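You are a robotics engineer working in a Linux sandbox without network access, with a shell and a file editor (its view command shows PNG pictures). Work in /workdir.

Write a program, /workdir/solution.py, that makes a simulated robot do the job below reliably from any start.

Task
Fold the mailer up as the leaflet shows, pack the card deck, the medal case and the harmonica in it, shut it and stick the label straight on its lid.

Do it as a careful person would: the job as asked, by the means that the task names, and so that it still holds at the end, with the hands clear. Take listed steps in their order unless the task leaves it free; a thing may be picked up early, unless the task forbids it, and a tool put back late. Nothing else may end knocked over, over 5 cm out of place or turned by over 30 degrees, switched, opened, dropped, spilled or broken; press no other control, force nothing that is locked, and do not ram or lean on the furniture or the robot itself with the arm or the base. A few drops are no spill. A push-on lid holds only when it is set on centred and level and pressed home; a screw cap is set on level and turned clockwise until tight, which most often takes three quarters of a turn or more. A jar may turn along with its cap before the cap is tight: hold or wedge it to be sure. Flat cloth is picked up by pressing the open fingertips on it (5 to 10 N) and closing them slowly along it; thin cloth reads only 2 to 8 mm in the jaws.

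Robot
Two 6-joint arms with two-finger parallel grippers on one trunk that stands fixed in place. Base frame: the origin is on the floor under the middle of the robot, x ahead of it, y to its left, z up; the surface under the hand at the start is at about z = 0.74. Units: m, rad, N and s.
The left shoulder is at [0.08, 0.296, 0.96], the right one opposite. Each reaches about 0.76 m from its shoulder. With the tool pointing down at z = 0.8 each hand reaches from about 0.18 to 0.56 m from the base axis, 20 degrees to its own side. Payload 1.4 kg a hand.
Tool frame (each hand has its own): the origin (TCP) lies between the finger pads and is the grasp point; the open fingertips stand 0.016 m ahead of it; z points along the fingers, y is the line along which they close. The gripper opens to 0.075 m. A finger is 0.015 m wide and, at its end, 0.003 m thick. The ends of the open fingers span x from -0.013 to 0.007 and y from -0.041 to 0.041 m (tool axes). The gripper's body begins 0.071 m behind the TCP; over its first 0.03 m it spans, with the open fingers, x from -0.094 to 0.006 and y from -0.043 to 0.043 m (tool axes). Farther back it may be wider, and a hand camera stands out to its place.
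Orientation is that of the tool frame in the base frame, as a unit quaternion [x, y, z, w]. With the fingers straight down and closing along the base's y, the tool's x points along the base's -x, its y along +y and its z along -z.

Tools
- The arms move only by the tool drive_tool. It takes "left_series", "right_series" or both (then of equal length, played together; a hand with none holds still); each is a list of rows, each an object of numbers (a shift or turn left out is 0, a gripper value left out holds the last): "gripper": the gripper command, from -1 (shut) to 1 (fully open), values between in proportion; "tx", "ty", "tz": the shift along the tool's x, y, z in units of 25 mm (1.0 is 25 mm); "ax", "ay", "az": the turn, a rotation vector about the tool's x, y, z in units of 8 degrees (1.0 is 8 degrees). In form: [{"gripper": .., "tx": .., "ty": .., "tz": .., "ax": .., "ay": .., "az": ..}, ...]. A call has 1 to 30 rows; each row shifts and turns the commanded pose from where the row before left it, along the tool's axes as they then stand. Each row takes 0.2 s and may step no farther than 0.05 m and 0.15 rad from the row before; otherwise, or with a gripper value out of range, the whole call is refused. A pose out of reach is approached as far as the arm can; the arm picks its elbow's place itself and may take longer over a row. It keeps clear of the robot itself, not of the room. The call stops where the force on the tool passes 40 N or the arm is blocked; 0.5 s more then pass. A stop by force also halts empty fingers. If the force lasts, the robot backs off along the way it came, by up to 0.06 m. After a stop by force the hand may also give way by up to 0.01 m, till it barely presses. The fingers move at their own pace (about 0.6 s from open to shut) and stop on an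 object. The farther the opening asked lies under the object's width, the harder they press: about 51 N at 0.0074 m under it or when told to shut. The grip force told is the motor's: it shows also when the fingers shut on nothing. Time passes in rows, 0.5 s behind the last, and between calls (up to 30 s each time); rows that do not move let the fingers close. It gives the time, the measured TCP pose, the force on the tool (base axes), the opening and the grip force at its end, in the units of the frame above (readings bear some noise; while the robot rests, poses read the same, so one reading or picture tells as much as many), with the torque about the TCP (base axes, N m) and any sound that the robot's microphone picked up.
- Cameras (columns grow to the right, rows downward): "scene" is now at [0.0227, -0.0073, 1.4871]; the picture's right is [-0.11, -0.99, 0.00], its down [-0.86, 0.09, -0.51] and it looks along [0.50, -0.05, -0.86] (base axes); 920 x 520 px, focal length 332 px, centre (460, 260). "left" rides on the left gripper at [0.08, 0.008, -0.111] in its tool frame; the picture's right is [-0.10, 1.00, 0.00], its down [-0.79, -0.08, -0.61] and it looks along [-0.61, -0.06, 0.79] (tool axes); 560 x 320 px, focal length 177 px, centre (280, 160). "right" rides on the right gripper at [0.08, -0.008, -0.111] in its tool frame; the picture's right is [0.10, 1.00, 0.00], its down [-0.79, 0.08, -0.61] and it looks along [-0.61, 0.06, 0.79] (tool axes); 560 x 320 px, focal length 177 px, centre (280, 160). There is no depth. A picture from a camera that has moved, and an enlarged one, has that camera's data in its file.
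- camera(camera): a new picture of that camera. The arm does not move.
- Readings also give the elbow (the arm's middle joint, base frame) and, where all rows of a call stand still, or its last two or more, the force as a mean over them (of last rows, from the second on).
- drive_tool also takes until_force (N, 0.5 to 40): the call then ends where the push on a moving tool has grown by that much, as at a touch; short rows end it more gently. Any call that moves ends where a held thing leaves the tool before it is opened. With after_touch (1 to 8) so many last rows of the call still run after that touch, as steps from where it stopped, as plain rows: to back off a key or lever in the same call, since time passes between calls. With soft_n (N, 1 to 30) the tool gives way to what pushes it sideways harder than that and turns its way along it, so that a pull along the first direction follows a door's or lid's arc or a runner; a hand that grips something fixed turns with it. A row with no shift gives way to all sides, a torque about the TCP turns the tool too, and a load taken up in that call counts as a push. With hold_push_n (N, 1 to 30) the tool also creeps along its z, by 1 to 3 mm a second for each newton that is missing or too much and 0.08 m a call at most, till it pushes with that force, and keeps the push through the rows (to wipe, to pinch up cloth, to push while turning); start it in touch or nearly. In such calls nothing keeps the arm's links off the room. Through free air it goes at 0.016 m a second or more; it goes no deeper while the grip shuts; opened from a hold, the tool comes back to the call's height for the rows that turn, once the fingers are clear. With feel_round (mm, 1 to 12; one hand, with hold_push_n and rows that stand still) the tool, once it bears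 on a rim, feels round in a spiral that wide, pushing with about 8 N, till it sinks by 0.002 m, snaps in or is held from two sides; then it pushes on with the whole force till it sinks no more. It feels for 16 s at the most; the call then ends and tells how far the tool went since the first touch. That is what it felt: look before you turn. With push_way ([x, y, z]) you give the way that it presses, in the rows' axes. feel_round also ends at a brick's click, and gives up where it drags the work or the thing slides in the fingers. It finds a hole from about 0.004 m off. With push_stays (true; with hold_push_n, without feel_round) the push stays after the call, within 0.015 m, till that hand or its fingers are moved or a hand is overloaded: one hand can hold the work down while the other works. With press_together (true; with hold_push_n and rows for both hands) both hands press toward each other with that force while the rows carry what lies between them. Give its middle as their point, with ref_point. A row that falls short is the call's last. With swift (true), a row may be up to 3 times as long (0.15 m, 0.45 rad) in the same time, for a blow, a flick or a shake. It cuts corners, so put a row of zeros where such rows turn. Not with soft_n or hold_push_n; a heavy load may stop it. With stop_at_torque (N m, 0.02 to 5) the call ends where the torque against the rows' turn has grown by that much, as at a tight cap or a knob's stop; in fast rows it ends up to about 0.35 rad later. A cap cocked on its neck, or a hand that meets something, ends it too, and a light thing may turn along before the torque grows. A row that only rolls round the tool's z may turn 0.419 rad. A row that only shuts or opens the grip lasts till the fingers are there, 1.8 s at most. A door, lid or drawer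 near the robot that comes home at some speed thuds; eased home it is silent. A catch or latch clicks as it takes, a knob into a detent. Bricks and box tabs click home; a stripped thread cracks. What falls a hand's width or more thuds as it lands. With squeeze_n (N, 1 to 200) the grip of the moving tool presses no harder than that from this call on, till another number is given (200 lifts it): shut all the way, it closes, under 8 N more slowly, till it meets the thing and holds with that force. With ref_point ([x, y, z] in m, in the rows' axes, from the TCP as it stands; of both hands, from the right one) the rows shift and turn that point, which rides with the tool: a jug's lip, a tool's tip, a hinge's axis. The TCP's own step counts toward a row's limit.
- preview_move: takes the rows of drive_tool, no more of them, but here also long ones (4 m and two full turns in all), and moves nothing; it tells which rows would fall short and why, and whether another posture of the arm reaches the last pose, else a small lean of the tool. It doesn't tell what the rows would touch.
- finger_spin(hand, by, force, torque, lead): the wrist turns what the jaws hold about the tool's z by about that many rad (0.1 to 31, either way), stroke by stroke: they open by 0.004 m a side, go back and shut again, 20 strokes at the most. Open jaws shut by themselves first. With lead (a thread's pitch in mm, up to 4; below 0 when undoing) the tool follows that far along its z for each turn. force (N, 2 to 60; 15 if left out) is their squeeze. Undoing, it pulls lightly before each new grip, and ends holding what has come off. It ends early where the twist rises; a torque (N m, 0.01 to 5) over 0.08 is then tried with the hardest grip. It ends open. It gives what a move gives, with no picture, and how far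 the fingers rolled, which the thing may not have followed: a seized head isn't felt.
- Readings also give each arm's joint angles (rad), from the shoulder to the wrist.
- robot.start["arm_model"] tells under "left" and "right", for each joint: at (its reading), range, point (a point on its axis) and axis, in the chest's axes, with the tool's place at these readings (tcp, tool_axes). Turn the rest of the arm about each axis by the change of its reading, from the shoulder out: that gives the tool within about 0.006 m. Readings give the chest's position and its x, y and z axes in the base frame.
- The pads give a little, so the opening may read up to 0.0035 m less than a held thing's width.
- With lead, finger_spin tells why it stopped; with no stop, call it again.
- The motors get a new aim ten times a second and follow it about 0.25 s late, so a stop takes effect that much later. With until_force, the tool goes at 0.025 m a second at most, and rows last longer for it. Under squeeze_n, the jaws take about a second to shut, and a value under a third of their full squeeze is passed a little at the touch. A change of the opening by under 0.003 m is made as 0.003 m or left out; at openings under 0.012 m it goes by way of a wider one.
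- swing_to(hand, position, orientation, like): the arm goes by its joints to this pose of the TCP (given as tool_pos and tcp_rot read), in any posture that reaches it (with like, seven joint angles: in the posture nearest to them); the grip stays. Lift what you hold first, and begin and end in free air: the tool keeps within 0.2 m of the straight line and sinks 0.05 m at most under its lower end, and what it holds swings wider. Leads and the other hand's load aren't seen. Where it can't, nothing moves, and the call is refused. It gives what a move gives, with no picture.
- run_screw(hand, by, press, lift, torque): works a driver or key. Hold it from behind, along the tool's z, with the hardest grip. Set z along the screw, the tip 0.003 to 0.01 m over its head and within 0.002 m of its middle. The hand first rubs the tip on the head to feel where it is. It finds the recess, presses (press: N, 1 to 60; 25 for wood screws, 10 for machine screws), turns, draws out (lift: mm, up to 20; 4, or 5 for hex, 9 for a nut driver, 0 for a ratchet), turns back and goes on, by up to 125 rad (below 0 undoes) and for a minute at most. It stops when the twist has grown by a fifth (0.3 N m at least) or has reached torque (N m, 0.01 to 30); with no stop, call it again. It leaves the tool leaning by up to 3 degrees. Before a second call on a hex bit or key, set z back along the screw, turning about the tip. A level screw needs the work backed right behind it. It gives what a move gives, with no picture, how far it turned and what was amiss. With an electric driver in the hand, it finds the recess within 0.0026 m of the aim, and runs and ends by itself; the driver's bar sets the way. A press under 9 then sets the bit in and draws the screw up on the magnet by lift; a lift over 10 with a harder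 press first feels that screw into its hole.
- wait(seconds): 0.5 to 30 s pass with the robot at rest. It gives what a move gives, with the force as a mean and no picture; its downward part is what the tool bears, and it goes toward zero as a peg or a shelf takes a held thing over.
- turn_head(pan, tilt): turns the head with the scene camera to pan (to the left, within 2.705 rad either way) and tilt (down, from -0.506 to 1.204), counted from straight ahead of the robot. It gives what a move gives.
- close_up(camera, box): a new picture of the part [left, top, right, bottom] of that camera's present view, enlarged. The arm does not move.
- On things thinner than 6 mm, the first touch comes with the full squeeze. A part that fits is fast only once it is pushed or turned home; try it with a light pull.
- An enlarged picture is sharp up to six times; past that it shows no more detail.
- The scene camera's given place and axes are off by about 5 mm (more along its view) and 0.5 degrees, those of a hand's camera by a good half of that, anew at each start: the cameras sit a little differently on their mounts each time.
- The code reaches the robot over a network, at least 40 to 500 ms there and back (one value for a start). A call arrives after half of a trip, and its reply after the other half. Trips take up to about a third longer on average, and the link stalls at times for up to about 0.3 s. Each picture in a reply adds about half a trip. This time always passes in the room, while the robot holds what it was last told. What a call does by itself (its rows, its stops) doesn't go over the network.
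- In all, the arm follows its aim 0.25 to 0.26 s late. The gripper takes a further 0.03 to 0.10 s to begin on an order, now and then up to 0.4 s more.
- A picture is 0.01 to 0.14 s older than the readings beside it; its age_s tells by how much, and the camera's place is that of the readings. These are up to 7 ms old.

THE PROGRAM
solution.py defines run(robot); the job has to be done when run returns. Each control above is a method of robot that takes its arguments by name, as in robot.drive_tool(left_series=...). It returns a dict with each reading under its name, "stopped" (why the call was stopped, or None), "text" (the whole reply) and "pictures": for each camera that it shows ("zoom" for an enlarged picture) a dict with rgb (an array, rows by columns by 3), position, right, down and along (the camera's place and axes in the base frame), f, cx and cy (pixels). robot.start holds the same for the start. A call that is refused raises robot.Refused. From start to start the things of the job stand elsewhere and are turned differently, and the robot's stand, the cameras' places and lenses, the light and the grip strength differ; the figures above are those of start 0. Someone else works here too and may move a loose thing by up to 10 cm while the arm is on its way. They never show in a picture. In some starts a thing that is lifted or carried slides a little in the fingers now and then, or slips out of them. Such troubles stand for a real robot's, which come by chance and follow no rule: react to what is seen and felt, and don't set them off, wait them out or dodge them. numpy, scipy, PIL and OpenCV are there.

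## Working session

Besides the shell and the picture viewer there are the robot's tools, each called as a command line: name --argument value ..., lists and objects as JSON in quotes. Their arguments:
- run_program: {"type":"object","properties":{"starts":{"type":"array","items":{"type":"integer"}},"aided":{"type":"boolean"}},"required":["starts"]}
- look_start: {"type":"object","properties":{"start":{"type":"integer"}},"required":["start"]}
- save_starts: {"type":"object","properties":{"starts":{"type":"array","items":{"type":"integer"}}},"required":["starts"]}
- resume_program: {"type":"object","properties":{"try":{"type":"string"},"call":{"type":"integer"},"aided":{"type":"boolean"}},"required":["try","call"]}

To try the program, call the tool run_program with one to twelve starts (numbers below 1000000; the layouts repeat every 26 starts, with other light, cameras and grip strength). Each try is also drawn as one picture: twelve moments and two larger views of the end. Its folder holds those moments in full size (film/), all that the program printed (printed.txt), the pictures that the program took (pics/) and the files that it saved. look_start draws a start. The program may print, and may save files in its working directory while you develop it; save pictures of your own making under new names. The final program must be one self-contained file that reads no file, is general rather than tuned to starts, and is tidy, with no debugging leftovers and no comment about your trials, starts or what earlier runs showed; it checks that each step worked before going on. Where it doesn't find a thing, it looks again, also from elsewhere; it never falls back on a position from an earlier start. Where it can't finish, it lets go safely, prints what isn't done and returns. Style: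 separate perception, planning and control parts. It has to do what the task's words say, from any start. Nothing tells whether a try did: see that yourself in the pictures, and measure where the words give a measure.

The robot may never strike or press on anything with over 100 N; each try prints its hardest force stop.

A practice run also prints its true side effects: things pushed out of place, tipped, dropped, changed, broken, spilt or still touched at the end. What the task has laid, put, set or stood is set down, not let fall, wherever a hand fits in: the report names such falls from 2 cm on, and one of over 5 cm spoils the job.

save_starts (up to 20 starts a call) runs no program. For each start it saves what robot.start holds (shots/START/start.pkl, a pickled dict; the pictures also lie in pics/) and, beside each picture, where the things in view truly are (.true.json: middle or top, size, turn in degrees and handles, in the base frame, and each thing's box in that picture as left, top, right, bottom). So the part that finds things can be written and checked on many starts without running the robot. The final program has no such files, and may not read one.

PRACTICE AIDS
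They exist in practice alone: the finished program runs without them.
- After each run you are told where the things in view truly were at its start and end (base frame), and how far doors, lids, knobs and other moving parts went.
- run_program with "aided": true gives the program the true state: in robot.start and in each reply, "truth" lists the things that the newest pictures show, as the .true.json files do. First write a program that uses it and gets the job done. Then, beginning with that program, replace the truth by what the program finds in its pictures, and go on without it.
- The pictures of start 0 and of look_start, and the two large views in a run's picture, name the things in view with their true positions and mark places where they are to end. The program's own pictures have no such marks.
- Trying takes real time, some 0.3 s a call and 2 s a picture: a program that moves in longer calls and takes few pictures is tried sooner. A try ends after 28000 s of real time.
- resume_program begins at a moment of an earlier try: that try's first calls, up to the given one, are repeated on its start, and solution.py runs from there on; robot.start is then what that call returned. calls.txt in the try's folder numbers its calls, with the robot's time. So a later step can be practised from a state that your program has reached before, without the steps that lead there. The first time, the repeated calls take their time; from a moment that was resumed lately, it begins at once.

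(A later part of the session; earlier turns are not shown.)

View /workdir/dev/m0.png

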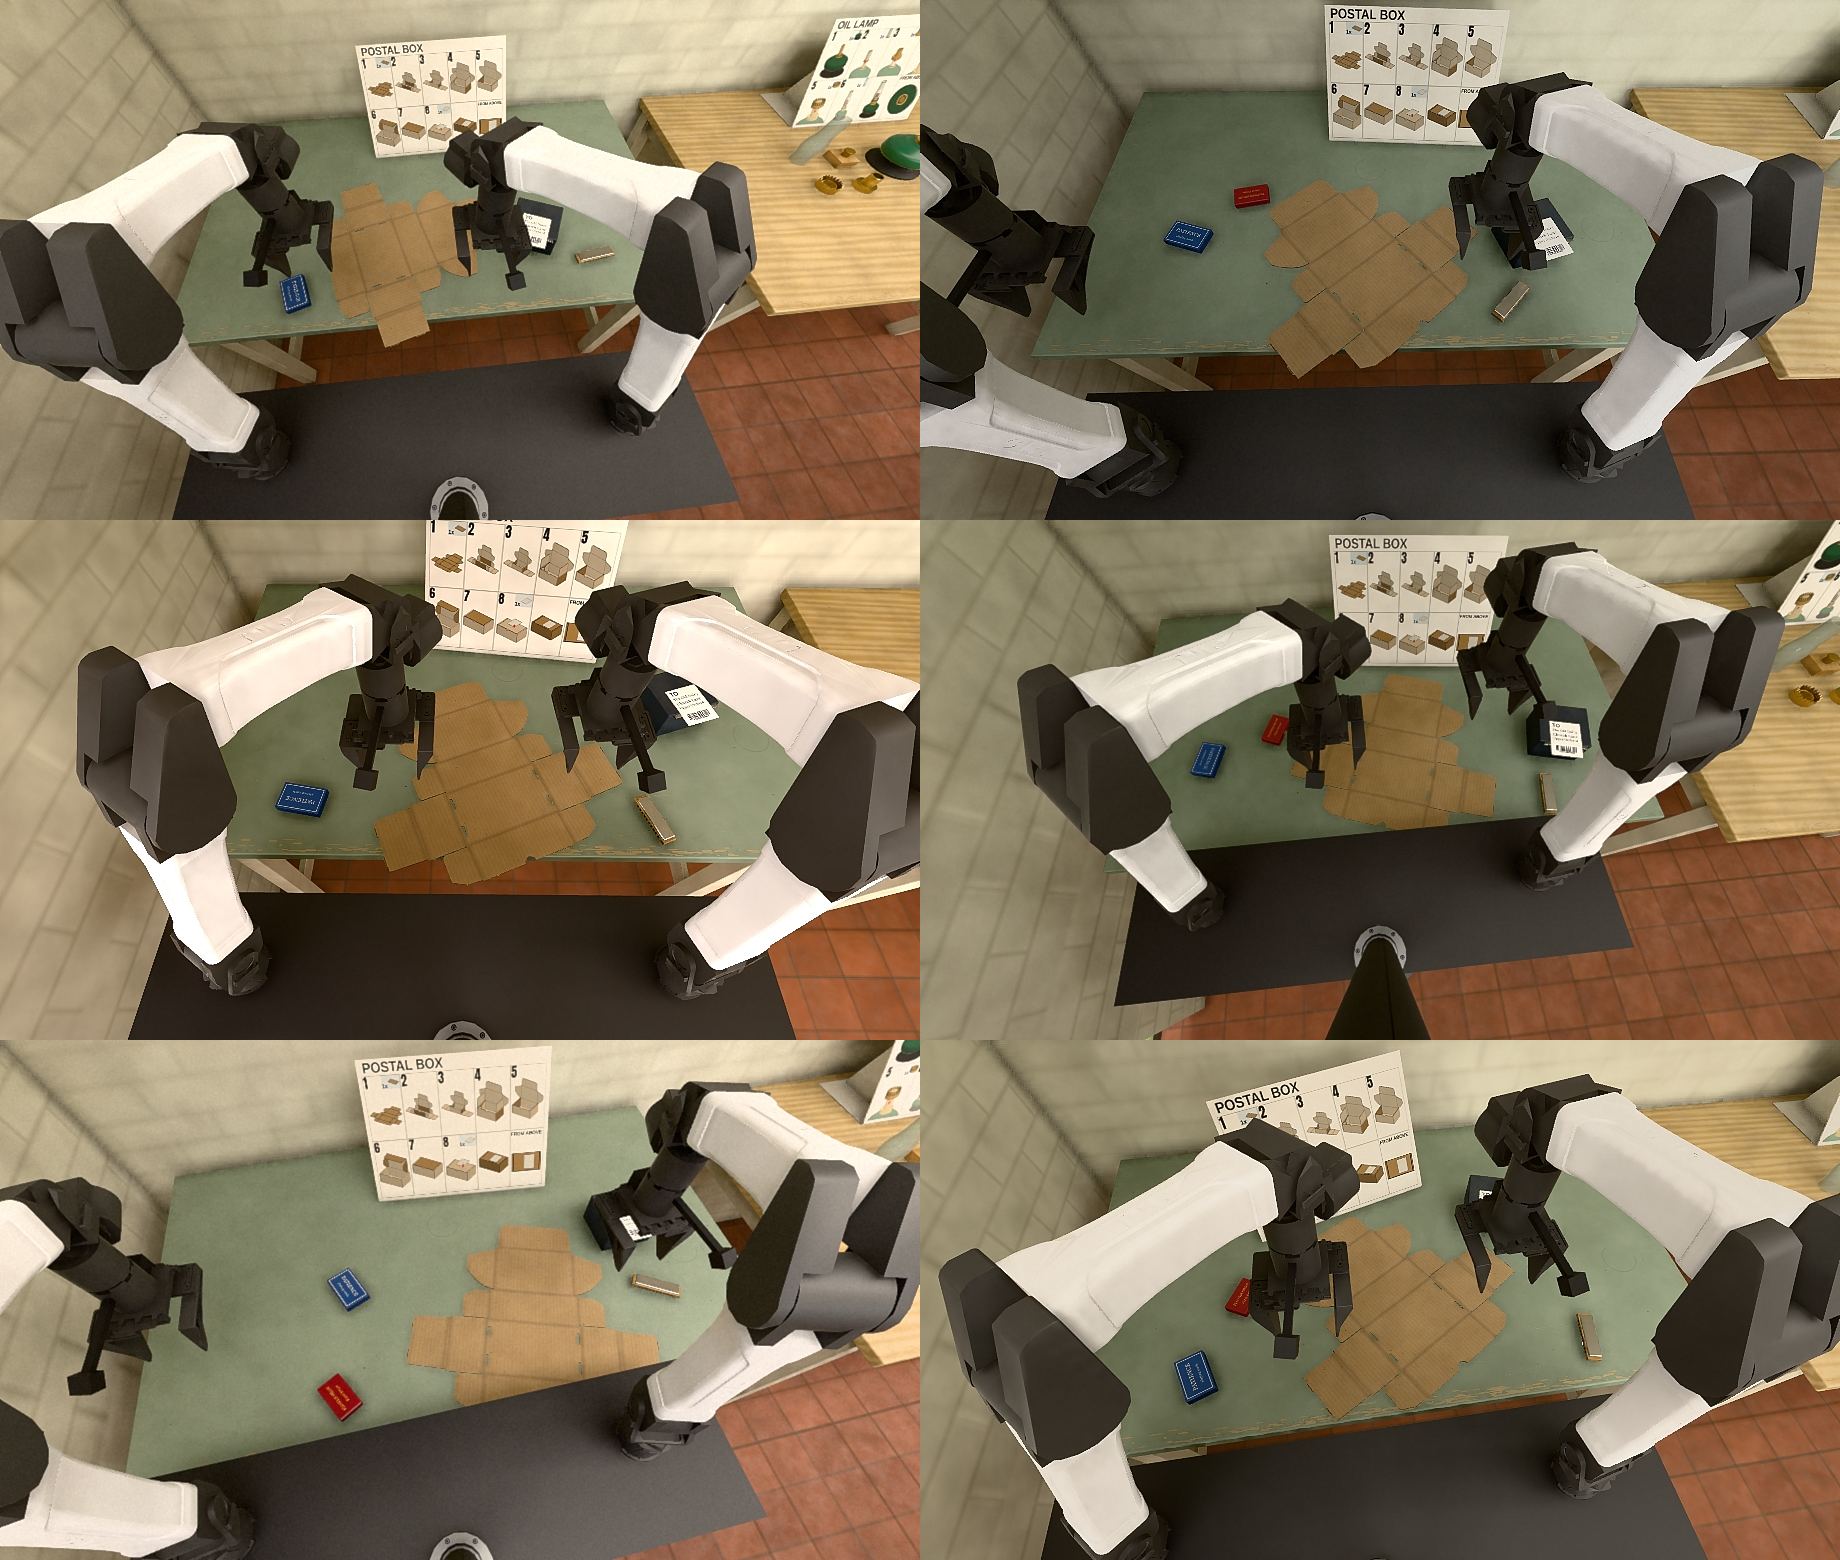

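```bash
cd /workdir; cat > solution.py <<'E'
import numpy as np, pickle
from PIL import Image
def run(robot):
    print(robot.start.get('truth'))
    r=robot.swing_to(hand='left',position=[0.25,0.55,1.0],orientation=[0,1,0,0])
    print(r['text'])
    r=robot.swing_to(hand='right',position=[0.25,-0.55,1.0],orientation=[0,1,0,0])
    print(r['text'])
    r=robot.camera(camera='scene')
    print(r.keys(), r['text'])
    for b in ([400,0,600,150],[400,0,520,80],[480,0,600,80],[400,70,520,150],[480,70,600,150],[320,160,580,400],[560,180,700,300]):
        r=robot.close_up(camera='scene',box=b)
        print(r['text'],{k:(v if k!='rgb' else v.shape) for k,v in r['pictures']['zoom'].items()})
    for t in r.get('truth',[]): print(t)
E
```

```text
(no output)
```

run_program --starts '[1]' --aided true

```text
start 1: the program ran to its end; ended at 9 s after 10 calls; force stops 0; side effects: none; picture: runs/003_start1/film.png
truly, at the start (base frame, m): mailer middle [0.406, -0.023, 0.741], turned -50.0 degrees; card deck middle [0.523, 0.402, 0.748], turned -108.0 degrees; mailer inside top [0.409, -0.02, 0.743], turned -50.0 degrees; medal case middle [0.637, 0.278, 0.748], turned 101.0 degrees; harmonica middle [0.353, -0.29, 0.748], turned -45.0 degrees; label middle [0.459, -0.364, 0.815], turned -73.0 degrees; mailer right front ear middle [0.412, -0.176, 0.741], turned to -0.0 degrees (shut 90.0, open 0.0); mailer front wall middle [0.333, -0.084, 0.741], turned to 0.0 degrees (shut 90.0, open 0.0); mailer right outer wall middle [0.493, -0.127, 0.741], turned to -0.0 degrees (shut 90.0, open 0.0); mailer right wall top middle [0.518, -0.157, 0.741], turned to 0.0 degrees (shut 90.0, open 0.0); label feeder middle [0.495, -0.353, 0.777], turned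 -73.0 degrees; mailer right inner wall middle [0.543, -0.187, 0.741], turned to 0.0 degrees (shut 90.0, open 0.0); mailer left front ear middle [0.256, 0.01, 0.741], turned to -0.0 degrees (shut 90.0, open 0.0); mailer right back ear middle [0.556, -0.056, 0.741], turned to 0.0 degrees (shut 90.0, open 0.0); mailer back wall middle [0.48, 0.038, 0.741], turned to -0.0 degrees (shut 90.0, open 0.0); mailer left outer wall middle [0.32, 0.081, 0.741], turned to -0.0 degrees (shut 90.0, open 0.0)
truly, at the end (base frame, m): mailer middle [0.406, -0.023, 0.741], turned -50.0 degrees; card deck middle [0.523, 0.402, 0.748], turned -108.0 degrees; mailer inside top [0.409, -0.02, 0.743], turned -50.0 degrees; medal case middle [0.637, 0.278, 0.748], turned 101.0 degrees; harmonica middle [0.353, -0.29, 0.748], turned -45.0 degrees; label middle [0.459, -0.364, 0.815], turned -73.0 degrees; label feeder middle [0.495, -0.353, 0.777], turned -73.0 degrees
truly, parts that move: mailer right front ear turns from 90 (shut) to 0 (open) degrees: -0 at the start, -0 to -0 on the way, -0 at the end; mailer front wall turns from 90 (shut) to 0 (open) degrees: 0 at the start, 0 to 0 on the way, 0 at the end; mailer right outer wall turns from 90 (shut) to 0 (open) degrees: -0 at the start, -0 to -0 on the way, -0 at the end; mailer right wall top turns from 90 (shut) to 0 (open) degrees: 0 at the start, 0 to 0 on the way, 0 at the end; mailer right inner wall turns from 90 (shut) to 0 (open) degrees: 0 at the start, 0 to 0 on the way, 0 at the end; mailer left front ear turns from 90 (shut) to 0 (open) degrees: -0 at the start, -0 to -0 on the way, -0 at the end; mailer right back ear turns from 90 (shut) to 0 (open) degrees: 0 at the start, 0 to 0 on the way, 0 at the end; mailer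 back wall turns from 90 (shut) to 0 (open) degrees: -0 at the start, -0 to -0 on the way, -0 at the end
'age_s': 0.029, 'rgb': (520, 920, 3)}
6.50 times; it has an f, cx and cy of its own {'position': array([ 0.0224, -0.0017,  1.4865]), 'right': array([-0.0238, -0.9997,  0.    ]), 'down': array([-0.866 ,  0.0206, -0.4996]), 'along': array([ 0.4995, -0.0119, -0.8663]), 'f': 2559.8, 'cx': -60.0, 'cy': 1690.0, 'age_s': 0.052, 'rgb': (520, 920, 3)}
6.50 times; it has an f, cx and cy of its own {'position': array([ 0.0224, -0.0017,  1.4865]), 'right': array([-0.0238, -0.9997,  0.    ]), 'down': array([-0.866 ,  0.0206, -0.4996]), 'along': array([ 0.4995, -0.0119, -0.8663]), 'f': 2559.8, 'cx': 460.0, 'cy': 1235.0, 'age_s': 0.045, 'rgb': (520, 920, 3)}
6.50 times; it has an f, cx and cy of its own {'position': array([ 0.0224, -0.0017,  1.4865]), 'right': array([-0.0238, -0.9997,  0.    ]), 'down': array([-0.866 ,  0.0206, -0.4996]), 'along': array([ 0.4995, -0.0119, -0.8663]), 'f': 2559.8, 'cx': -60.0, 'cy': 1235.0, 'age_s': 0.035, 'rgb': (520, 920, 3)}
2.17 times; it has an f, cx and cy of its own {'position': array([ 0.0224, -0.0017,  1.4865]), 'right': array([-0.0238, -0.9997,  0.    ]), 'down': array([-0.866 ,  0.0206, -0.4996]), 'along': array([ 0.4995, -0.0119, -0.8663]), 'f': 853.3, 'cx': 481.7, 'cy': 216.7, 'age_s': 0.044, 'rgb': (520, 920, 3)}
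4.33 times; it has an f, cx and cy of its own {'position': array([ 0.0224, -0.0017,  1.4865]), 'right': array([-0.0238, -0.9997,  0.    ]), 'down': array([-0.866 ,  0.0206, -0.4996]), 'along': array([ 0.4995, -0.0119, -0.8663]), 'f': 1706.5, 'cx': -276.7, 'cy': 346.7, 'age_s': 0.027, 'rgb': (520, 920, 3)}
{'name': 'mailer', 'centre': [0.406, -0.023, 0.741], 'size': [0.196, 0.118, 0.003], 'yaw': -50.0, 'tilt': 0, 'foot_top_z': [0.74, 0.743]}
{'name': 'card deck', 'centre': [0.523, 0.402, 0.748], 'size': [0.088, 0.056, 0.017], 'yaw': -108.0, 'tilt': 0, 'foot_top_z': [0.74, 0.757]}
{'name': 'mailer inside', 'top': [0.409, -0.02, 0.743], 'size': [0.152, 0.091], 'yaw': -50.0}
{'name': 'medal case', 'centre': [0.637, 0.278, 0.748], 'size': [0.08, 0.05, 0.017], 'yaw': 101.0, 'tilt': 0, 'foot_top_z': [0.74, 0.757]}
{'name': 'harmonica', 'centre': [0.353, -0.29, 0.748], 'size': [0.102, 0.027, 0.017], 'yaw': -45.0, 'tilt': 0, 'foot_top_z': [0.74, 0.757]}
{'name': 'label', 'centre': [0.459, -0.364, 0.815], 'size': [0.07, 0.09, 0.0], 'yaw': -73.0, 'tilt': 0, 'foot_top_z': [0.814, 0.816]}
{'name': 'label feeder', 'centre': [0.495, -0.353, 0.777], 'size': [0.12, 0.118, 0.075], 'yaw': -73.0, 'tilt': 0, 'foot_top_z': [0.74, 0.815]}
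```

```bash
cd /workdir; ls -R runs/003_start1; cat runs/003_start1/printed.txt | cut -c1-400 | head -90; cat runs/003_start1/calls.txt
```

```text
runs/003_start1:
calls.txt
film
film.png
pics
printed.txt
solution.py

runs/003_start1/film:
00_0s.png
01_0s.png
02_0s.png
03_4s.png
04_4s.png
05_4s.png
06_4s.png
07_4s.png
08_4s.png
09_9s.png
10_9s.png
11_9s.png

runs/003_start1/pics:
000_left.json
000_left.png
000_right.json
000_right.png
000_scene.json
000_scene.png
003_scene.json
003_scene.png
004_zoom.json
004_zoom.png
005_zoom.json
005_zoom.png
006_zoom.json
006_zoom.png
007_zoom.json
007_zoom.png
008_zoom.json
008_zoom.png
009_zoom.json
009_zoom.png
010_zoom.json
010_zoom.png
[{'name': 'mailer', 'centre': [0.406, -0.023, 0.741], 'size': [0.196, 0.118, 0.003], 'yaw': -50.0, 'tilt': 0, 'foot_top_z': [0.74, 0.743]}, {'name': 'card deck', 'centre': [0.523, 0.402, 0.748], 'size': [0.088, 0.056, 0.017], 'yaw': -108.0, 'tilt': 0, 'foot_top_z': [0.74, 0.757]}, {'name': 'mailer inside', 'top': [0.409, -0.02, 0.743], 'size': [0.152, 0.091], 'yaw': -50.0}, {'name': 'medal case', 
time: 1.2
left_tool_pos: [0.2489, 0.5499, 1.0007]
left_tcp_rot: [-0.001, 1.0, 0.003, -0.003]
left_contact_force: [-4.2, -3.7, -3.0]
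left_wrist_torque: [0.04, -0.03, 0.06]
left_width: 0.075
left_grip_force: 0.1
left_joint angles: [-0.817, 0.271, 0.0, 1.436, 1.433, 1.58, -0.815]
left_elbow: [0.122, 0.3659, 1.214]
right_tool_pos: [0.3459, -0.1894, 0.955]
right_tcp_rot: [0.0, 1.0, 0.002, -0.002]
right_contact_force: [-1.0, 0.0, -0.1]
right_wrist_torque: [-0.02, 0.01, 0.01]
right_width: 0.075
right_grip_force: 0.1
right_joint angles: [0.321, 0.295, 0.0, 1.587, 1.264, 1.566, 0.321]
right_elbow: [0.152, -0.2691, 1.2131]
chest position: [-0.0, -0.0001, 0.9601]
chest axes: [[1.0, 0.0, 0.0], [0.0, 1.0, 0.0], [0.0, 0.0, 1.0]]
head pan, tilt: [-0.024, 1.047]
time: 3.1
left_tool_pos: [0.2496, 0.5502, 1.0008]
left_tcp_rot: [0.0, 1.0, 0.003, -0.002]
left_contact_force: [-1.0, -0.6, 0.0]
left_wrist_torque: [0.02, -0.01, 0.0]
left_width: 0.075
left_grip_force: 0.0
left_joint angles: [-0.817, 0.272, 0.0, 1.433, 1.435, 1.576, -0.817]
left_elbow: [0.122, 0.3659, 1.214]
right_tool_pos: [0.2502, -0.5516, 0.9977]
right_tcp_rot: [0.0, 1.0, -0.003, -0.003]
right_contact_force: [1.2, -1.2, 0.2]
right_wrist_torque: [-0.02, 0.0, -0.03]
right_width: 0.075
right_grip_force: 0.2
right_joint angles: [-0.817, 0.281, 0.0, 1.435, 1.428, 1.58, -0.817]
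right_elbow: [0.124, -0.3679, 1.2142]
chest position: [-0.0001, -0.0001, 0.9601]
chest axes: [[1.0, -0.0002, 0.0], [0.0002, 1.0, 0.0], [0.0, 0.0, 1.0]]
head pan, tilt: [-0.024, 1.047]
dict_keys(['stopped', 'text', 'taken', 'truth', 'pictures']) taken
3.47 times; it has an f, cx and cy of its own {'position': array([ 0.0224, -0.0017,  1.4865]), 'right': array([-0.0238, -0.9997,  0.    ]), 'down': array([-0.866 ,  0.0206, -0.4996]), 'along': array([ 0.4995, -0.0119, -0.8663]), 'f': 1365.2, 'cx': 321.3, 'cy': 901.3, 'age_s': 0.033, 'rgb': (520, 920, 3)}
6.50 times; it has an f, cx and cy of its own {'position': array([ 0.0224, -0.0017,  1.4865]), 'right': array([-0.0238, -0.9997,  0.    ]), 'down': array([-0.866 ,  0.0206, -0.4996]), 'along': array([ 0.4995, -0.0119, -0.8663]), 'f': 2559.8, 'cx': 460.0, 'cy': 1690.0, 'age_s': 0.029, 'rgb': (520, 920, 3)}
6.50 times; it has an f, cx and cy of its own {'position': array([ 0.0224, -0.0017,  1.4865]), 'right': array([-0.0238, -0.9997,  0.    ]), 'down': array([-0.866 ,  0.0206, -0.4996]), 'along': array([ 0.4995, -0.0119, -0.8663]), 'f': 2559.8, 'cx': -60.0, 'cy': 1690.0, 'age_s': 0.052, 'rgb': (520, 920, 3)}
6.50 times; it has an f, cx and cy of its own {'position': array([ 0.0224, -0.0017,  1.4865]), 'right': array([-0.0238, -0.9997,  0.    ]), 'down': array([-0.866 ,  0.0206, -0.4996]), 'along': array([ 0.4995, -0.0119, -0.8663]), 'f': 2559.8, 'cx': 460.0, 'cy': 1235.0, 'age_s': 0.045, 'rgb': (520, 920, 3)}
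6.50 times; it has an f, cx and cy of its own {'position': array([ 0.0224, -0.0017,  1.4865]), 'right': array([-0.0238, -0.9997,  0.    ]), 'down': array([-0.866 ,  0.0206, -0.4996]), 'along': array([ 0.4995, -0.0119, -0.8663]), 'f': 2559.8, 'cx': -60.0, 'cy': 1235.0, 'age_s': 0.035, 'rgb': (520, 920, 3)}
2.17 times; it has an f, cx and cy of its own {'position': array([ 0.0224, -0.0017,  1.4865]), 'right': array([-0.0238, -0.9997,  0.    ]), 'down': array([-0.866 ,  0.0206, -0.4996]), 'along': array([ 0.4995, -0.0119, -0.8663]), 'f': 853.3, 'cx': 481.7, 'cy': 216.7, 'age_s': 0.044, 'rgb': (520, 920, 3)}
4.33 times; it has an f, cx and cy of its own {'position': array([ 0.0224, -0.0017,  1.4865]), 'right': array([-0.0238, -0.9997,  0.    ]), 'down': array([-0.866 ,  0.0206, -0.4996]), 'along': array([ 0.4995, -0.0119, -0.8663]), 'f': 1706.5, 'cx': -276.7, 'cy': 346.7, 'age_s': 0.027, 'rgb': (520, 920, 3)}
{'name': 'mailer', 'centre': [0.406, -0.023, 0.741], 'size': [0.196, 0.118, 0.003], 'yaw': -50.0, 'tilt': 0, 'foot_top_z': [0.74, 0.743]}
{'name': 'card deck', 'centre': [0.523, 0.402, 0.748], 'size': [0.088, 0.056, 0.017], 'yaw': -108.0, 'tilt': 0, 'foot_top_z': [0.74, 0.757]}
{'name': 'mailer inside', 'top': [0.409, -0.02, 0.743], 'size': [0.152, 0.091], 'yaw': -50.0}
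{'name': 'medal case', 'centre': [0.637, 0.278, 0.748], 'size': [0.08, 0.05, 0.017], 'yaw': 101.0, 'tilt': 0, 'foot_top_z': [0.74, 0.757]}
{'name': 'harmonica', 'centre': [0.353, -0.29, 0.748], 'size': [0.102, 0.027, 0.017], 'yaw': -45.0, 'tilt': 0, 'foot_top_z': [0.74, 0.757]}
{'name': 'label', 'centre': [0.459, -0.364, 0.815], 'size': [0.07, 0.09, 0.0], 'yaw': -73.0, 'tilt': 0, 'foot_top_z': [0.814, 0.816]}
{'name': 'label feeder', 'centre': [0.495, -0.353, 0.777], 'size': [0.12, 0.118, 0.075], 'yaw': -73.0, 'tilt': 0, 'foot_top_z': [0.74, 0.815]}
1 1.2 s swing_to
2 3.1 s swing_to
3 3.6 s camera
4 4.3 s close_up
5 5.1 s close_up
6 5.8 s close_up
7 6.5 s close_up
8 7.1 s close_up
9 8.0 s close_up
10 8.6 s close_up
```

```bash
cd /workdir; python3 -c "
import cv2,numpy as np
p='runs/003_start1/pics/'
a=[cv2.imread(p+f'00{i}_zoom.png') for i in (5,6,7,8)]
cv2.imwrite('dev/t.png',np.vstack([np.hstack(a[:2]),np.hstack(a[2:])]))
a=[cv2.imread(p+f'{i:03d}_zoom.png') for i in (9,10)]
cv2.imwrite('dev/t2.png',np.hstack(a))
"
```

```text
(no output)
```

View /workdir/dev/t.png

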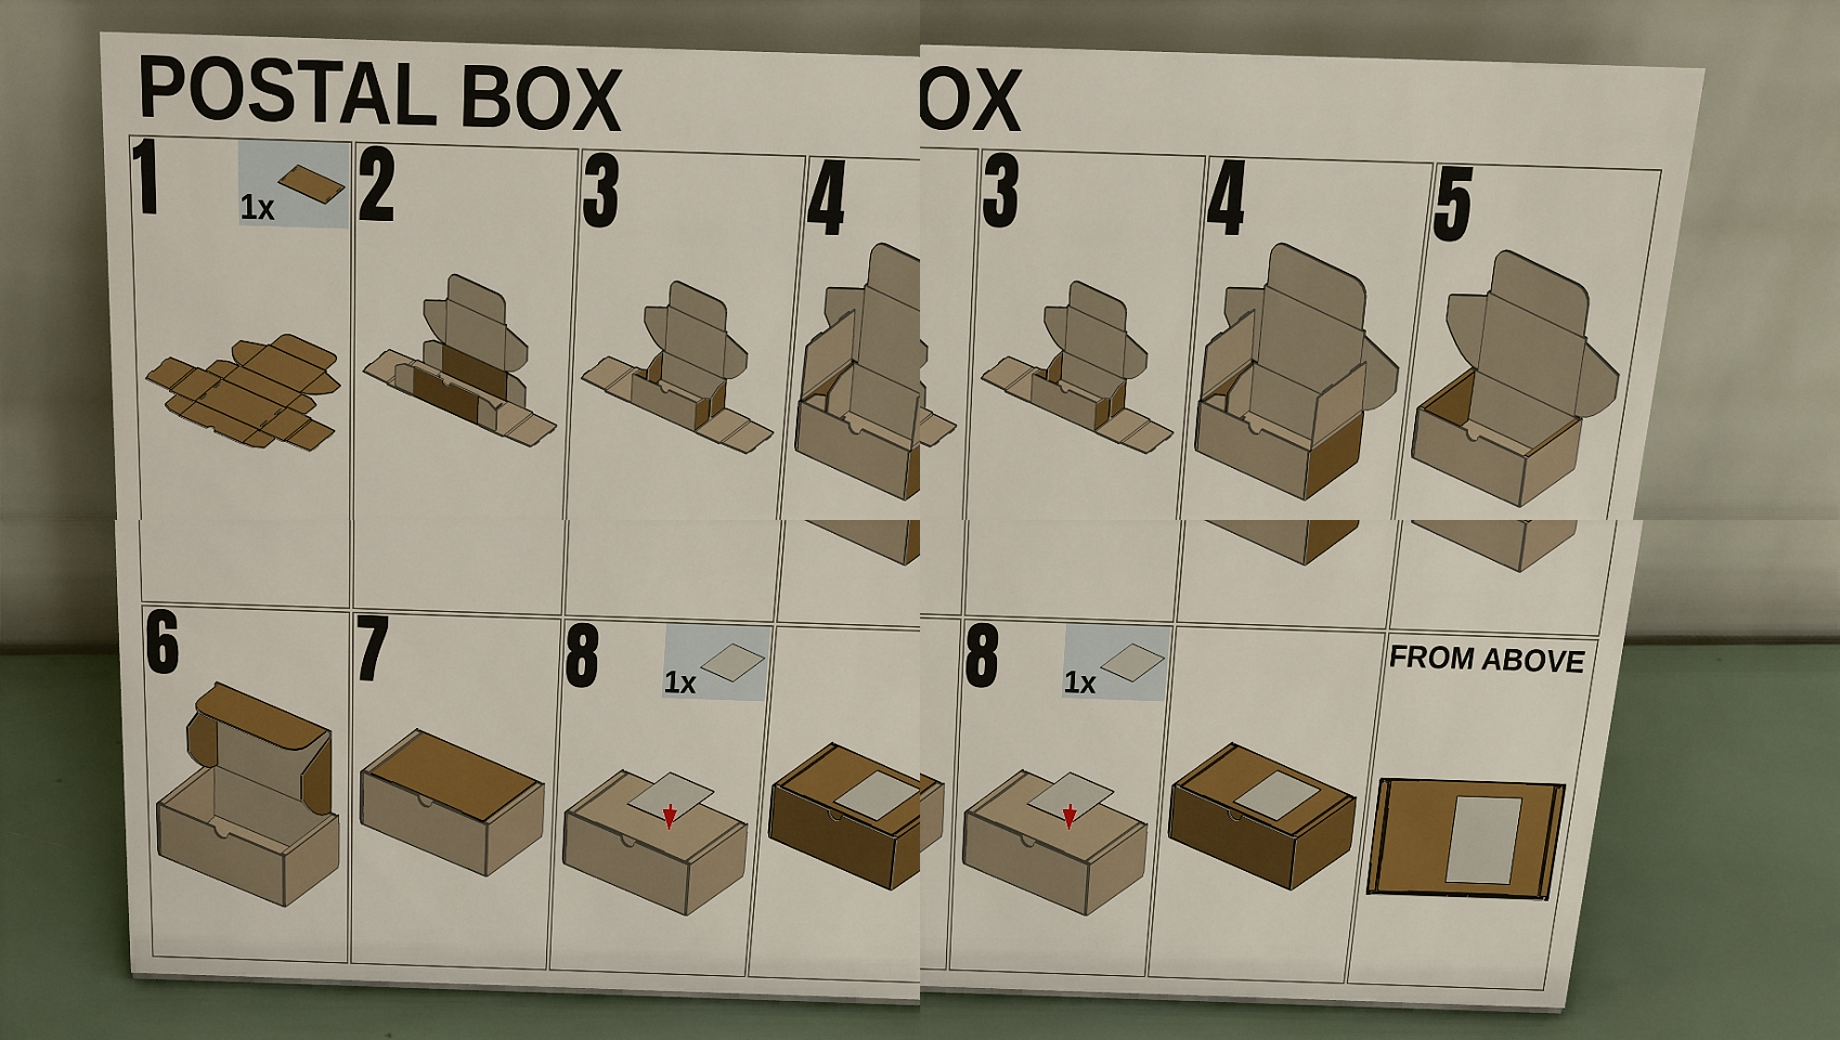

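View /workdir/dev/t2.png

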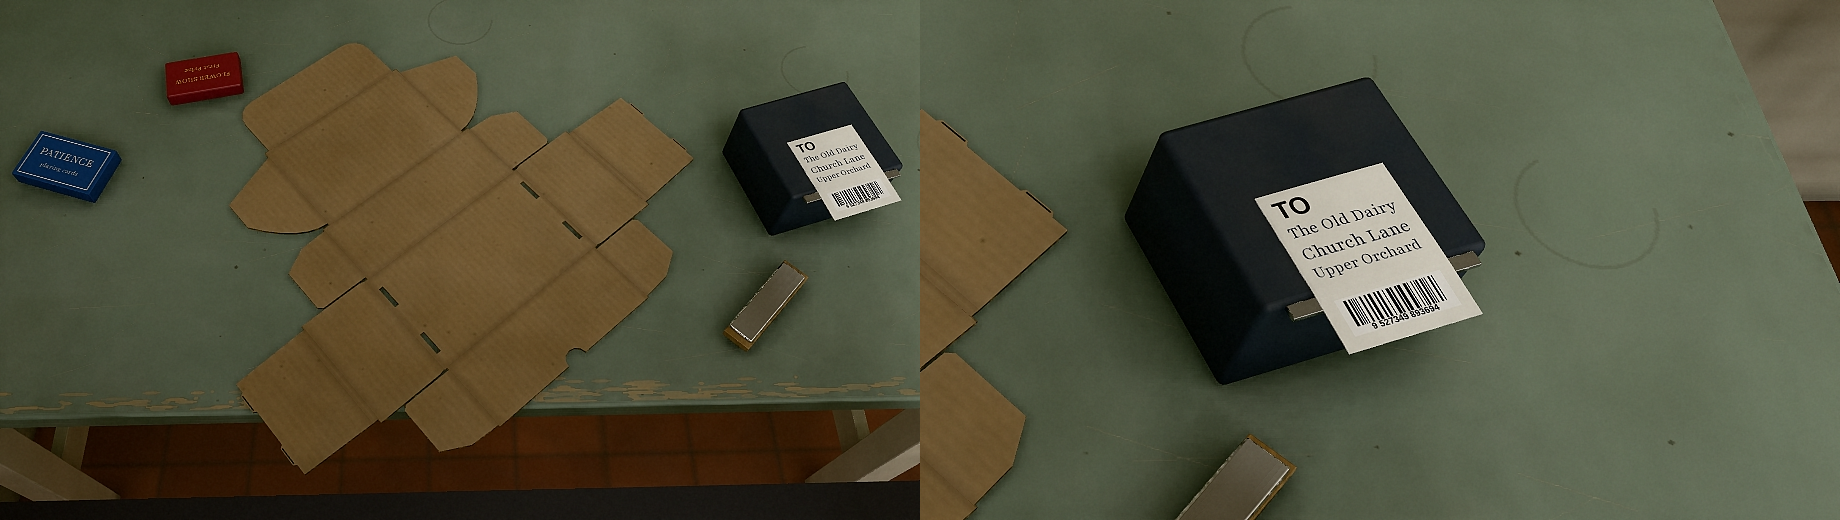

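View /workdir/runs/003_start1/film.png

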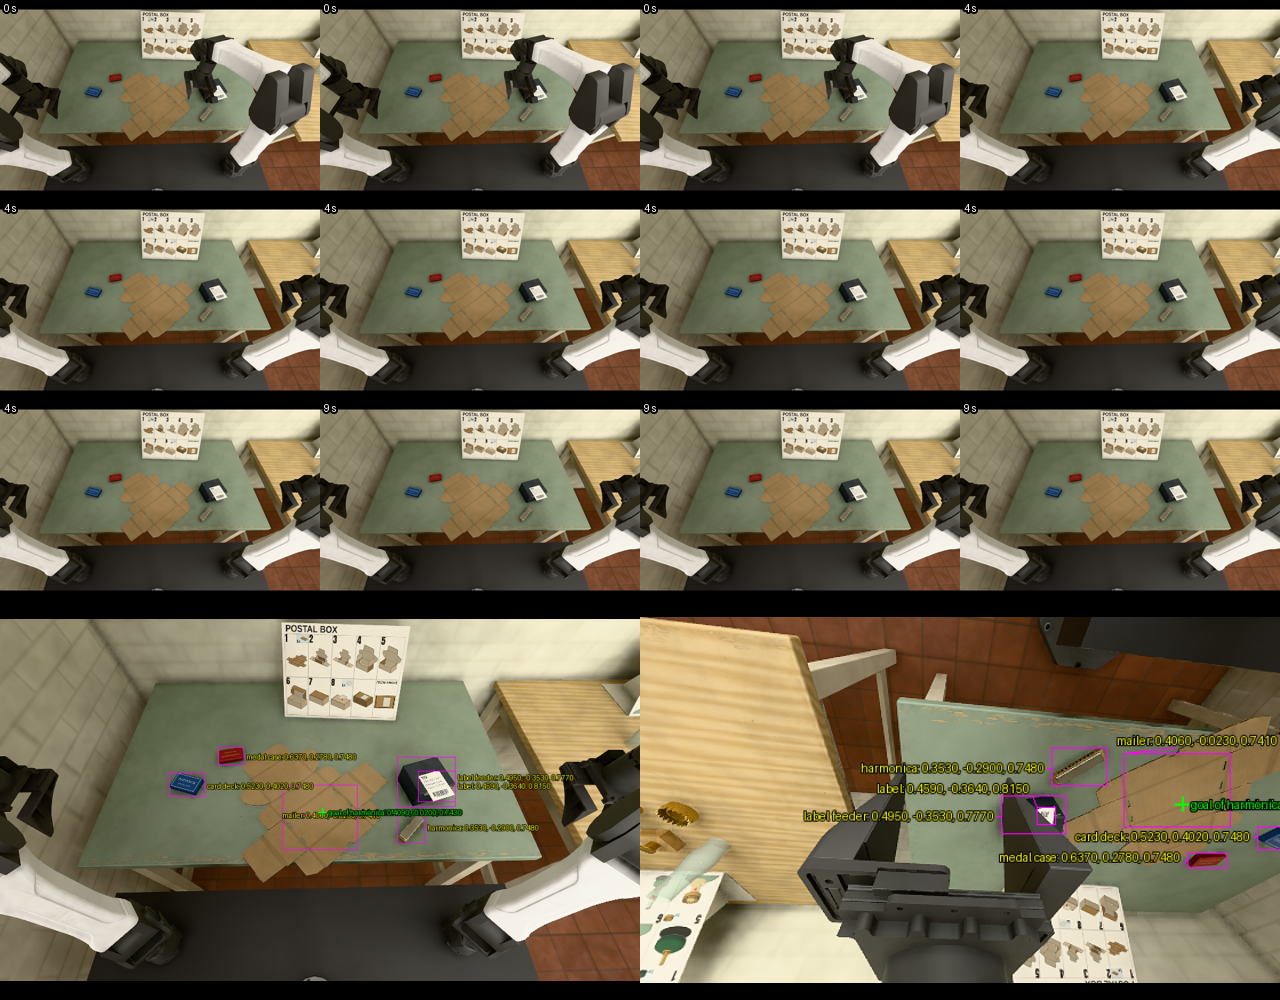

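```bash
cd /workdir; cat > dev/u.py <<'E'
import json,pickle,numpy as np,cv2
def loadpic(path):
    path=path.rsplit('.',1)[0] if path.endswith(('.png','.json')) else path
    d=json.load(open(path+'.json'))
    d={k:(np.array(v,float) if isinstance(v,list) else v) for k,v in d.items()}
    d['rgb']=cv2.imread(path+'.png')[:,:,::-1].copy()
    return d
def proj(p,P):
    P=np.asarray(P,float)-p['position']
    z=P@p['along']
    return np.stack([p['cx']+p['f']*(P@p['right'])/z,p['cy']+p['f']*(P@p['down'])/z],-1)
def back(p,uv,z):
    uv=np.asarray(uv,float)
    d=p['along']+((uv[...,0]-p['cx'])/p['f'])[...,None]*p['right']+((uv[...,1]-p['cy'])/p['f'])[...,None]*p['down']
    t=(z-p['position'][2])/d[...,2]
    return p['position']+t[...,None]*d
def rectify(p,c,yaw,xr,yr,res,z):
    xs=np.arange(xr[0],xr[1],res);ys=np.arange(yr[1],yr[0],-res)
    X,Y=np.meshgrid(xs,ys);a=np.radians(yaw)
    P=np.stack([c[0]+X*np.cos(a)-Y*np.sin(a),c[1]+X*np.sin(a)+Y*np.cos(a),np.full_like(X,z)],-1)
    uv=proj(p,P).astype(np.float32)-0.5
    return cv2.remap(p['rgb'],uv[...,0],uv[...,1],cv2.INTER_CUBIC)
def truth(s):
    T={}
    for c in ['scene','left','right']:
        for t in json.load(open(f'/workdir/shots/{s}/pics/000_{c}.true.json'))['things']: T.setdefault(t['name'],t)
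    return T
def start(s): return pickle.load(open(f'/workdir/shots/{s}/start.pkl','rb'))
def save(n,im): cv2.imwrite(n,im[:,:,::-1])
E
cd dev; python3 - <<'E'
from u import *
import collections
acc=collections.defaultdict(list)
for s in range(26):
    T=truth(s);m=T['mailer'];c=np.array(m['centre'][:2]);a=np.radians(m['yaw'])
    R=np.array([[np.cos(a),np.sin(a)],[-np.sin(a),np.cos(a)]])
    for n,t in T.items():
        if 'pivot' in t:
            acc[n].append(np.r_[R@(np.array(t['centre'][:2])-c),R@(np.array(t['pivot'][:2])-c),R@np.array(t['axis'][:2]),R@(np.array(t['handles'][0][:2])-c) if 'handles' in t else [0,0],t['pivot'][2]])
for n,v in acc.items(): print(f'{n:28s}',len(v),np.round(np.mean(v,0),4))
ims=[]
for s in range(26):
    p=start(s)['pictures']['scene']
    im=rectify(p,[0,0],-90,(-0.8,0.8),(0.0,1.05),0.0045,0.74).copy()
    for x in (0.2,0.3,0.4,0.5,0.6): cv2.line(im,(0,int((1.05-x)/0.0045)),(12,int((1.05-x)/0.0045)),(255,255,0),1)
    cv2.putText(im,str(s),(5,20),0,0.7,(255,0,0),2)
    ims.append(im)
ims+= [ims[0]*0]*4
save('t.png',np.vstack([np.hstack(ims[i:i+5]) for i in range(0,30,5)]))
E
```

```text
mailer right front ear       18 [ 1.2150e-01 -9.4100e-02  9.4900e-02 -9.6100e-02  8.0000e-04 -1.0004e+00
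  1.4190e-01 -9.0200e-02  7.4100e-01]
mailer right outer wall      19 [ 1.3500e-01  2.0000e-04  9.8300e-02  0.0000e+00  6.0000e-04 -1.0003e+00
  0.0000e+00  0.0000e+00  7.4100e-01]
mailer front wall            23 [-1.00e-04 -9.52e-02  0.00e+00 -5.90e-02 -1.00e+00  8.00e-04  0.00e+00
  0.00e+00  7.41e-01]
mailer right wall top        17 [ 1.749e-01  1.000e-04  1.713e-01  1.000e-04  4.000e-04 -1.000e+00
  0.000e+00  0.000e+00  7.410e-01]
mailer right lid wing        8 [ 1.146e-01  1.891e-01  8.710e-02  1.878e-01 -5.000e-04 -9.981e-01
  1.434e-01  2.003e-01  7.410e-01]
mailer right inner wall      14 [ 2.1410e-01  3.0000e-04  1.7820e-01  3.0000e-04  5.0000e-04 -1.0001e+00
  2.4240e-01  3.0000e-04  7.4100e-01]
mailer right back ear        12 [ 1.214e-01  9.420e-02  9.490e-02  9.650e-02  8.000e-04 -9.997e-01
  1.419e-01  9.030e-02  7.410e-01]
mailer left front ear        24 [-1.215e-01 -9.410e-02 -9.490e-02 -9.620e-02  8.000e-04  9.998e-01
 -1.420e-01 -9.020e-02  7.410e-01]
mailer lid                   10 [ 3.000e-04  1.894e-01  3.000e-04  1.320e-01  9.990e-01 -2.900e-03
  0.000e+00  0.000e+00  7.410e-01]
mailer back wall             18 [-1.000e-04  9.560e-02 -1.000e-04  5.910e-02  9.997e-01 -7.000e-04
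  0.000e+00  0.000e+00  7.410e-01]
mailer left outer wall       22 [-1.350e-01  3.000e-04 -9.820e-02  1.000e-04  1.300e-03  9.999e-01
  0.000e+00  0.000e+00  7.410e-01]
mailer left wall top         19 [-1.749e-01  3.000e-04 -1.713e-01  3.000e-04  1.600e-03  1.000e+00
  0.000e+00  0.000e+00  7.410e-01]
mailer left inner wall       18 [-2.141e-01  4.000e-04 -1.781e-01  2.000e-04  1.900e-03  1.000e+00
 -2.424e-01  3.000e-04  7.410e-01]
mailer left back ear         15 [-0.1213  0.0943 -0.0949  0.0963  0.0022  1.0002 -0.1418  0.0905  0.741 ]
mailer tuck flap             5 [ 2.000e-04  2.799e-01  4.000e-04  2.469e-01  9.991e-01 -4.100e-03
  6.000e-04  3.049e-01  7.410e-01]
mailer left lid wing         11 [-0.114   0.1896 -0.0866  0.1879  0.0032  0.9999 -0.1426  0.2008  0.741 ]
```

View /workdir/dev/t.png

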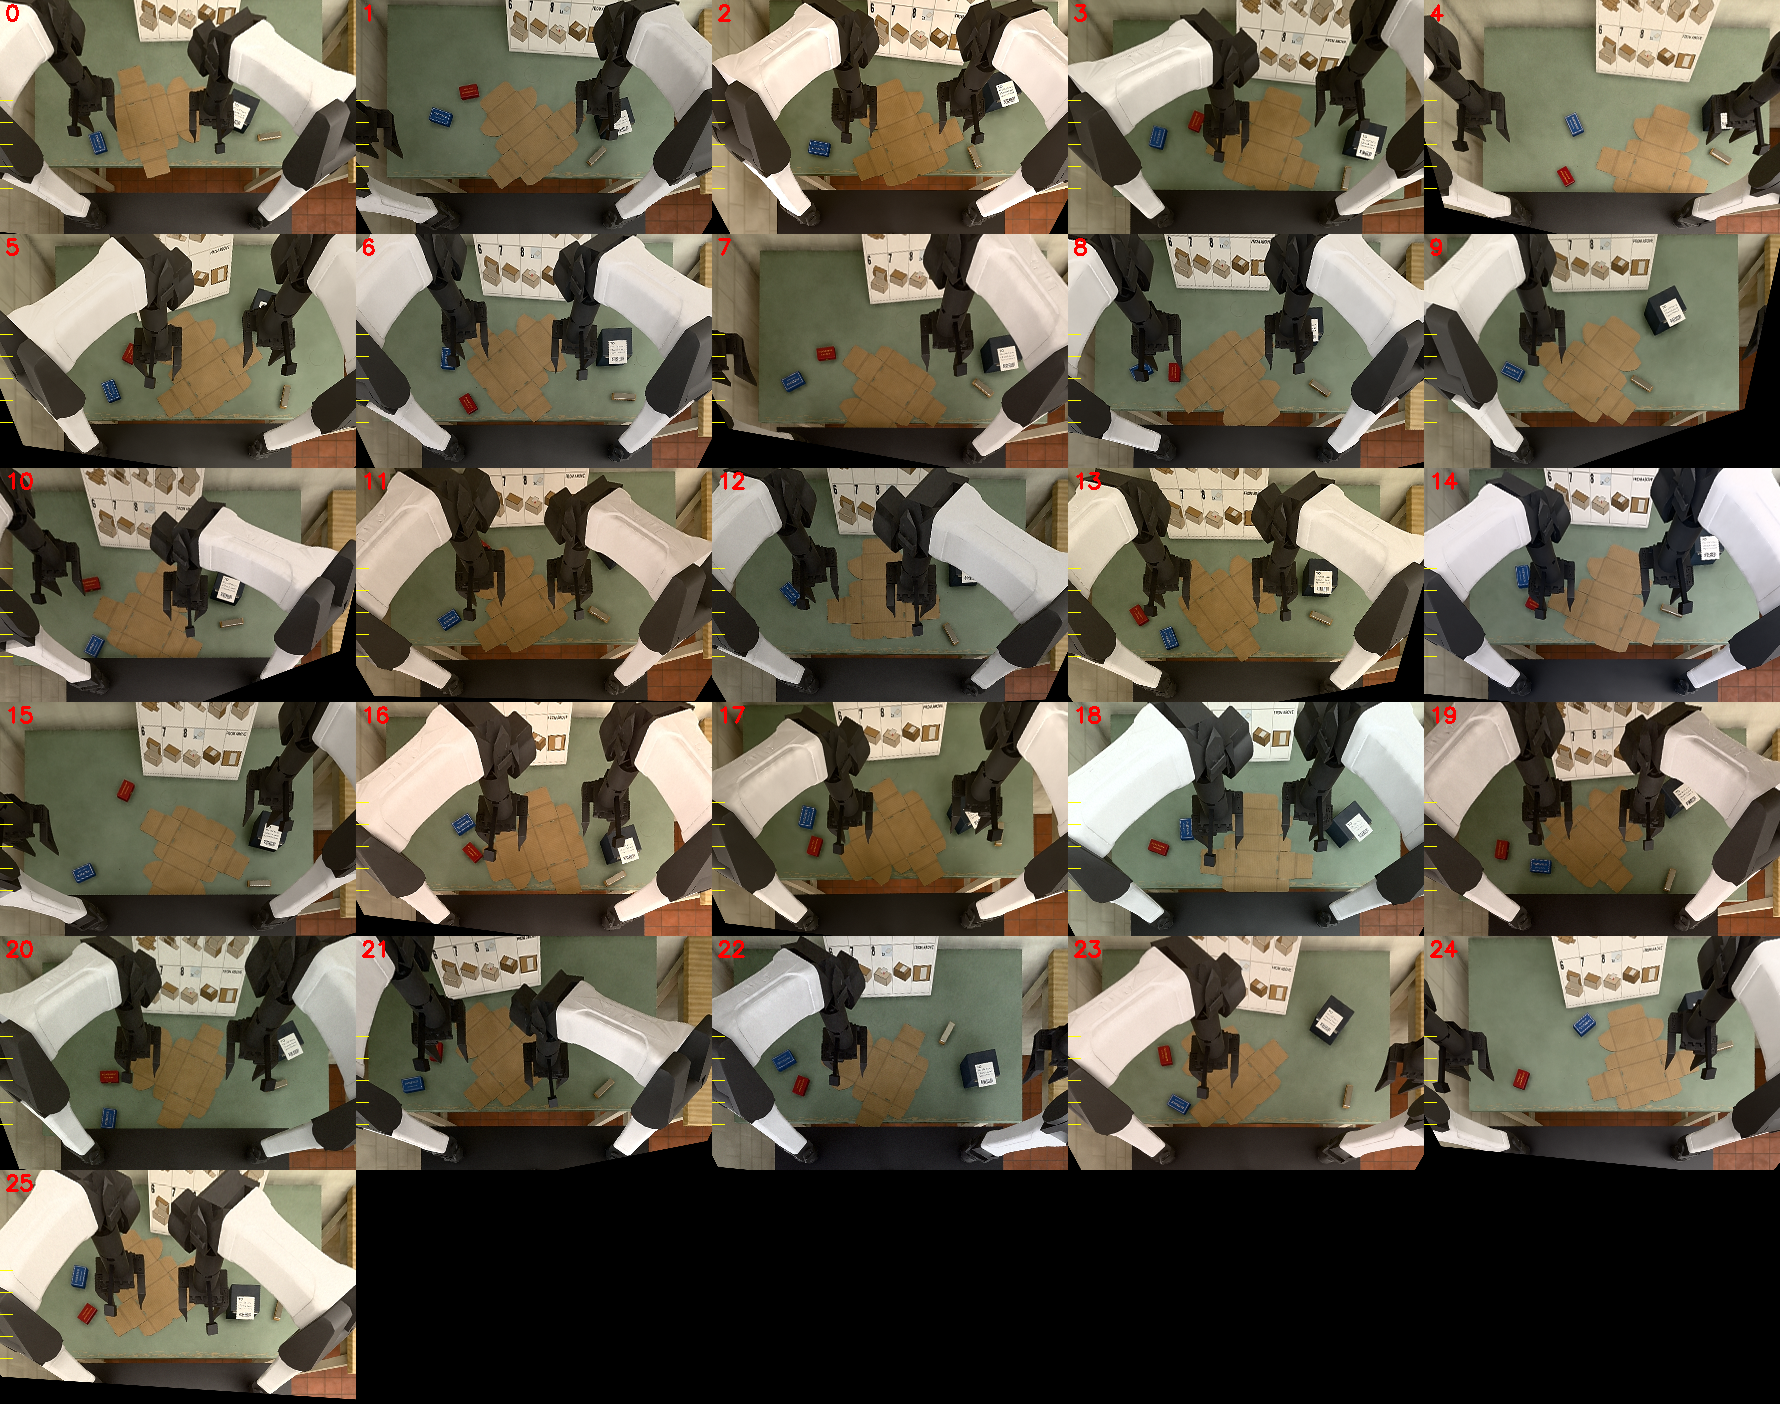

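```bash
cd /workdir; cat > dev/base0.py <<'E'
import numpy as np, pickle, time
from scipy.spatial.transform import Rotation as Rot
def pose(r,h): return np.array(r[h+'_tool_pos']), Rot.from_quat(r[h+'_tcp_rot']).as_matrix()
def brief(r,h):
    p,R=pose(r,h)
    return f"t={r['time']} p={np.round(p,4)} rv={np.round(np.degrees(Rot.from_matrix(R@np.diag([-1,1,-1.]).T).as_rotvec()),1)} F={r[h+'_contact_force']} w={r[h+'_width']} stop={r['stopped']} pics={list(r.get('pictures',{}))}"
def zoom(robot,P,half,cam='scene',pic=None):
    P=np.asarray(P,float)-pic['position'];z=P@pic['along']
    u=pic['cx']+pic['f']*(P@pic['right'])/z;v=pic['cy']+pic['f']*(P@pic['down'])/z
    h=half*pic['f']/z
    H,W=pic['rgb'].shape[:2]
    return robot.close_up(camera=cam,box=[int(max(0,u-h*1.77)),int(max(0,v-h)),int(min(W,u+h*1.77)),int(min(H,v+h))])
E
cat dev/base0.py > solution.py; cat >> solution.py <<'E'
def run(robot):
    t0=time.time()
    r=robot.swing_to(hand='left',position=[0.25,0.55,1.0],orientation=[0,1,0,0])
    r=robot.swing_to(hand='right',position=[0.35,-0.1,0.9],orientation=[0,1,0,0])
    print(brief(r,'right'))
    for rows in ([{}]*2,[{'tx':-1}]*2,[{}]*2,[{'tx':1}]*2,[{'tz':1}]*2,[{'tz':-1}]*2,[{'ty':1}]*2,[{'ty':-1}]*2,[{'ty':.04}],[{'ty':.04}],[{'ty':.04}],[{'ty':.04}],[{'tz':.04}],[{'tz':.04}],[{'tz':.04}],[{'tz':.04}],[{'tx':.04}],[{'tx':.04}],[{'tx':.04}],[{'tx':.04}]):
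        r=robot.drive_tool(right_series=rows)
        print(rows[0],len(rows),brief(r,'right'),round(time.time()-t0,1))
    print(r['text']); print(r.keys())
    print(robot.preview_move(right_series=[{'tx':-20}]))
    sc=robot.camera(camera='scene')['pictures']['scene']
    # tool horizontal pointing +y, x up / y up
    for X,Z in (([0,0,1],[0,1,0]),([1,0,0],[0,1,0]),([-1,0,0],[0,1,0]),([-.5,0,.866],[0,1,0]),([-.866,0,-.5],[0,1,0])):
        X=np.array(X,float);Z=np.array(Z,float);X/=np.linalg.norm(X)
        q=Rot.from_matrix(np.c_[X,np.cross(Z,X),Z]).as_quat()
        try:
            r=robot.swing_to(hand='right',position=[0.25,0.05,1.1],orientation=list(q))
        except robot.Refused as e:
            print('refused',e); continue
        print(brief(r,'right'),r['right_joint angles'],round(time.time()-t0,1))
        zoom(robot,[0.25,-0.02,1.1],0.09,pic=sc)
    r=robot.drive_tool(right_series=[{'gripper':-1}]*3)
    zoom(robot,[0.25,-0.02,1.1],0.09,pic=sc)
    robot.camera(camera='right')
E
```

```text
(no output)
```

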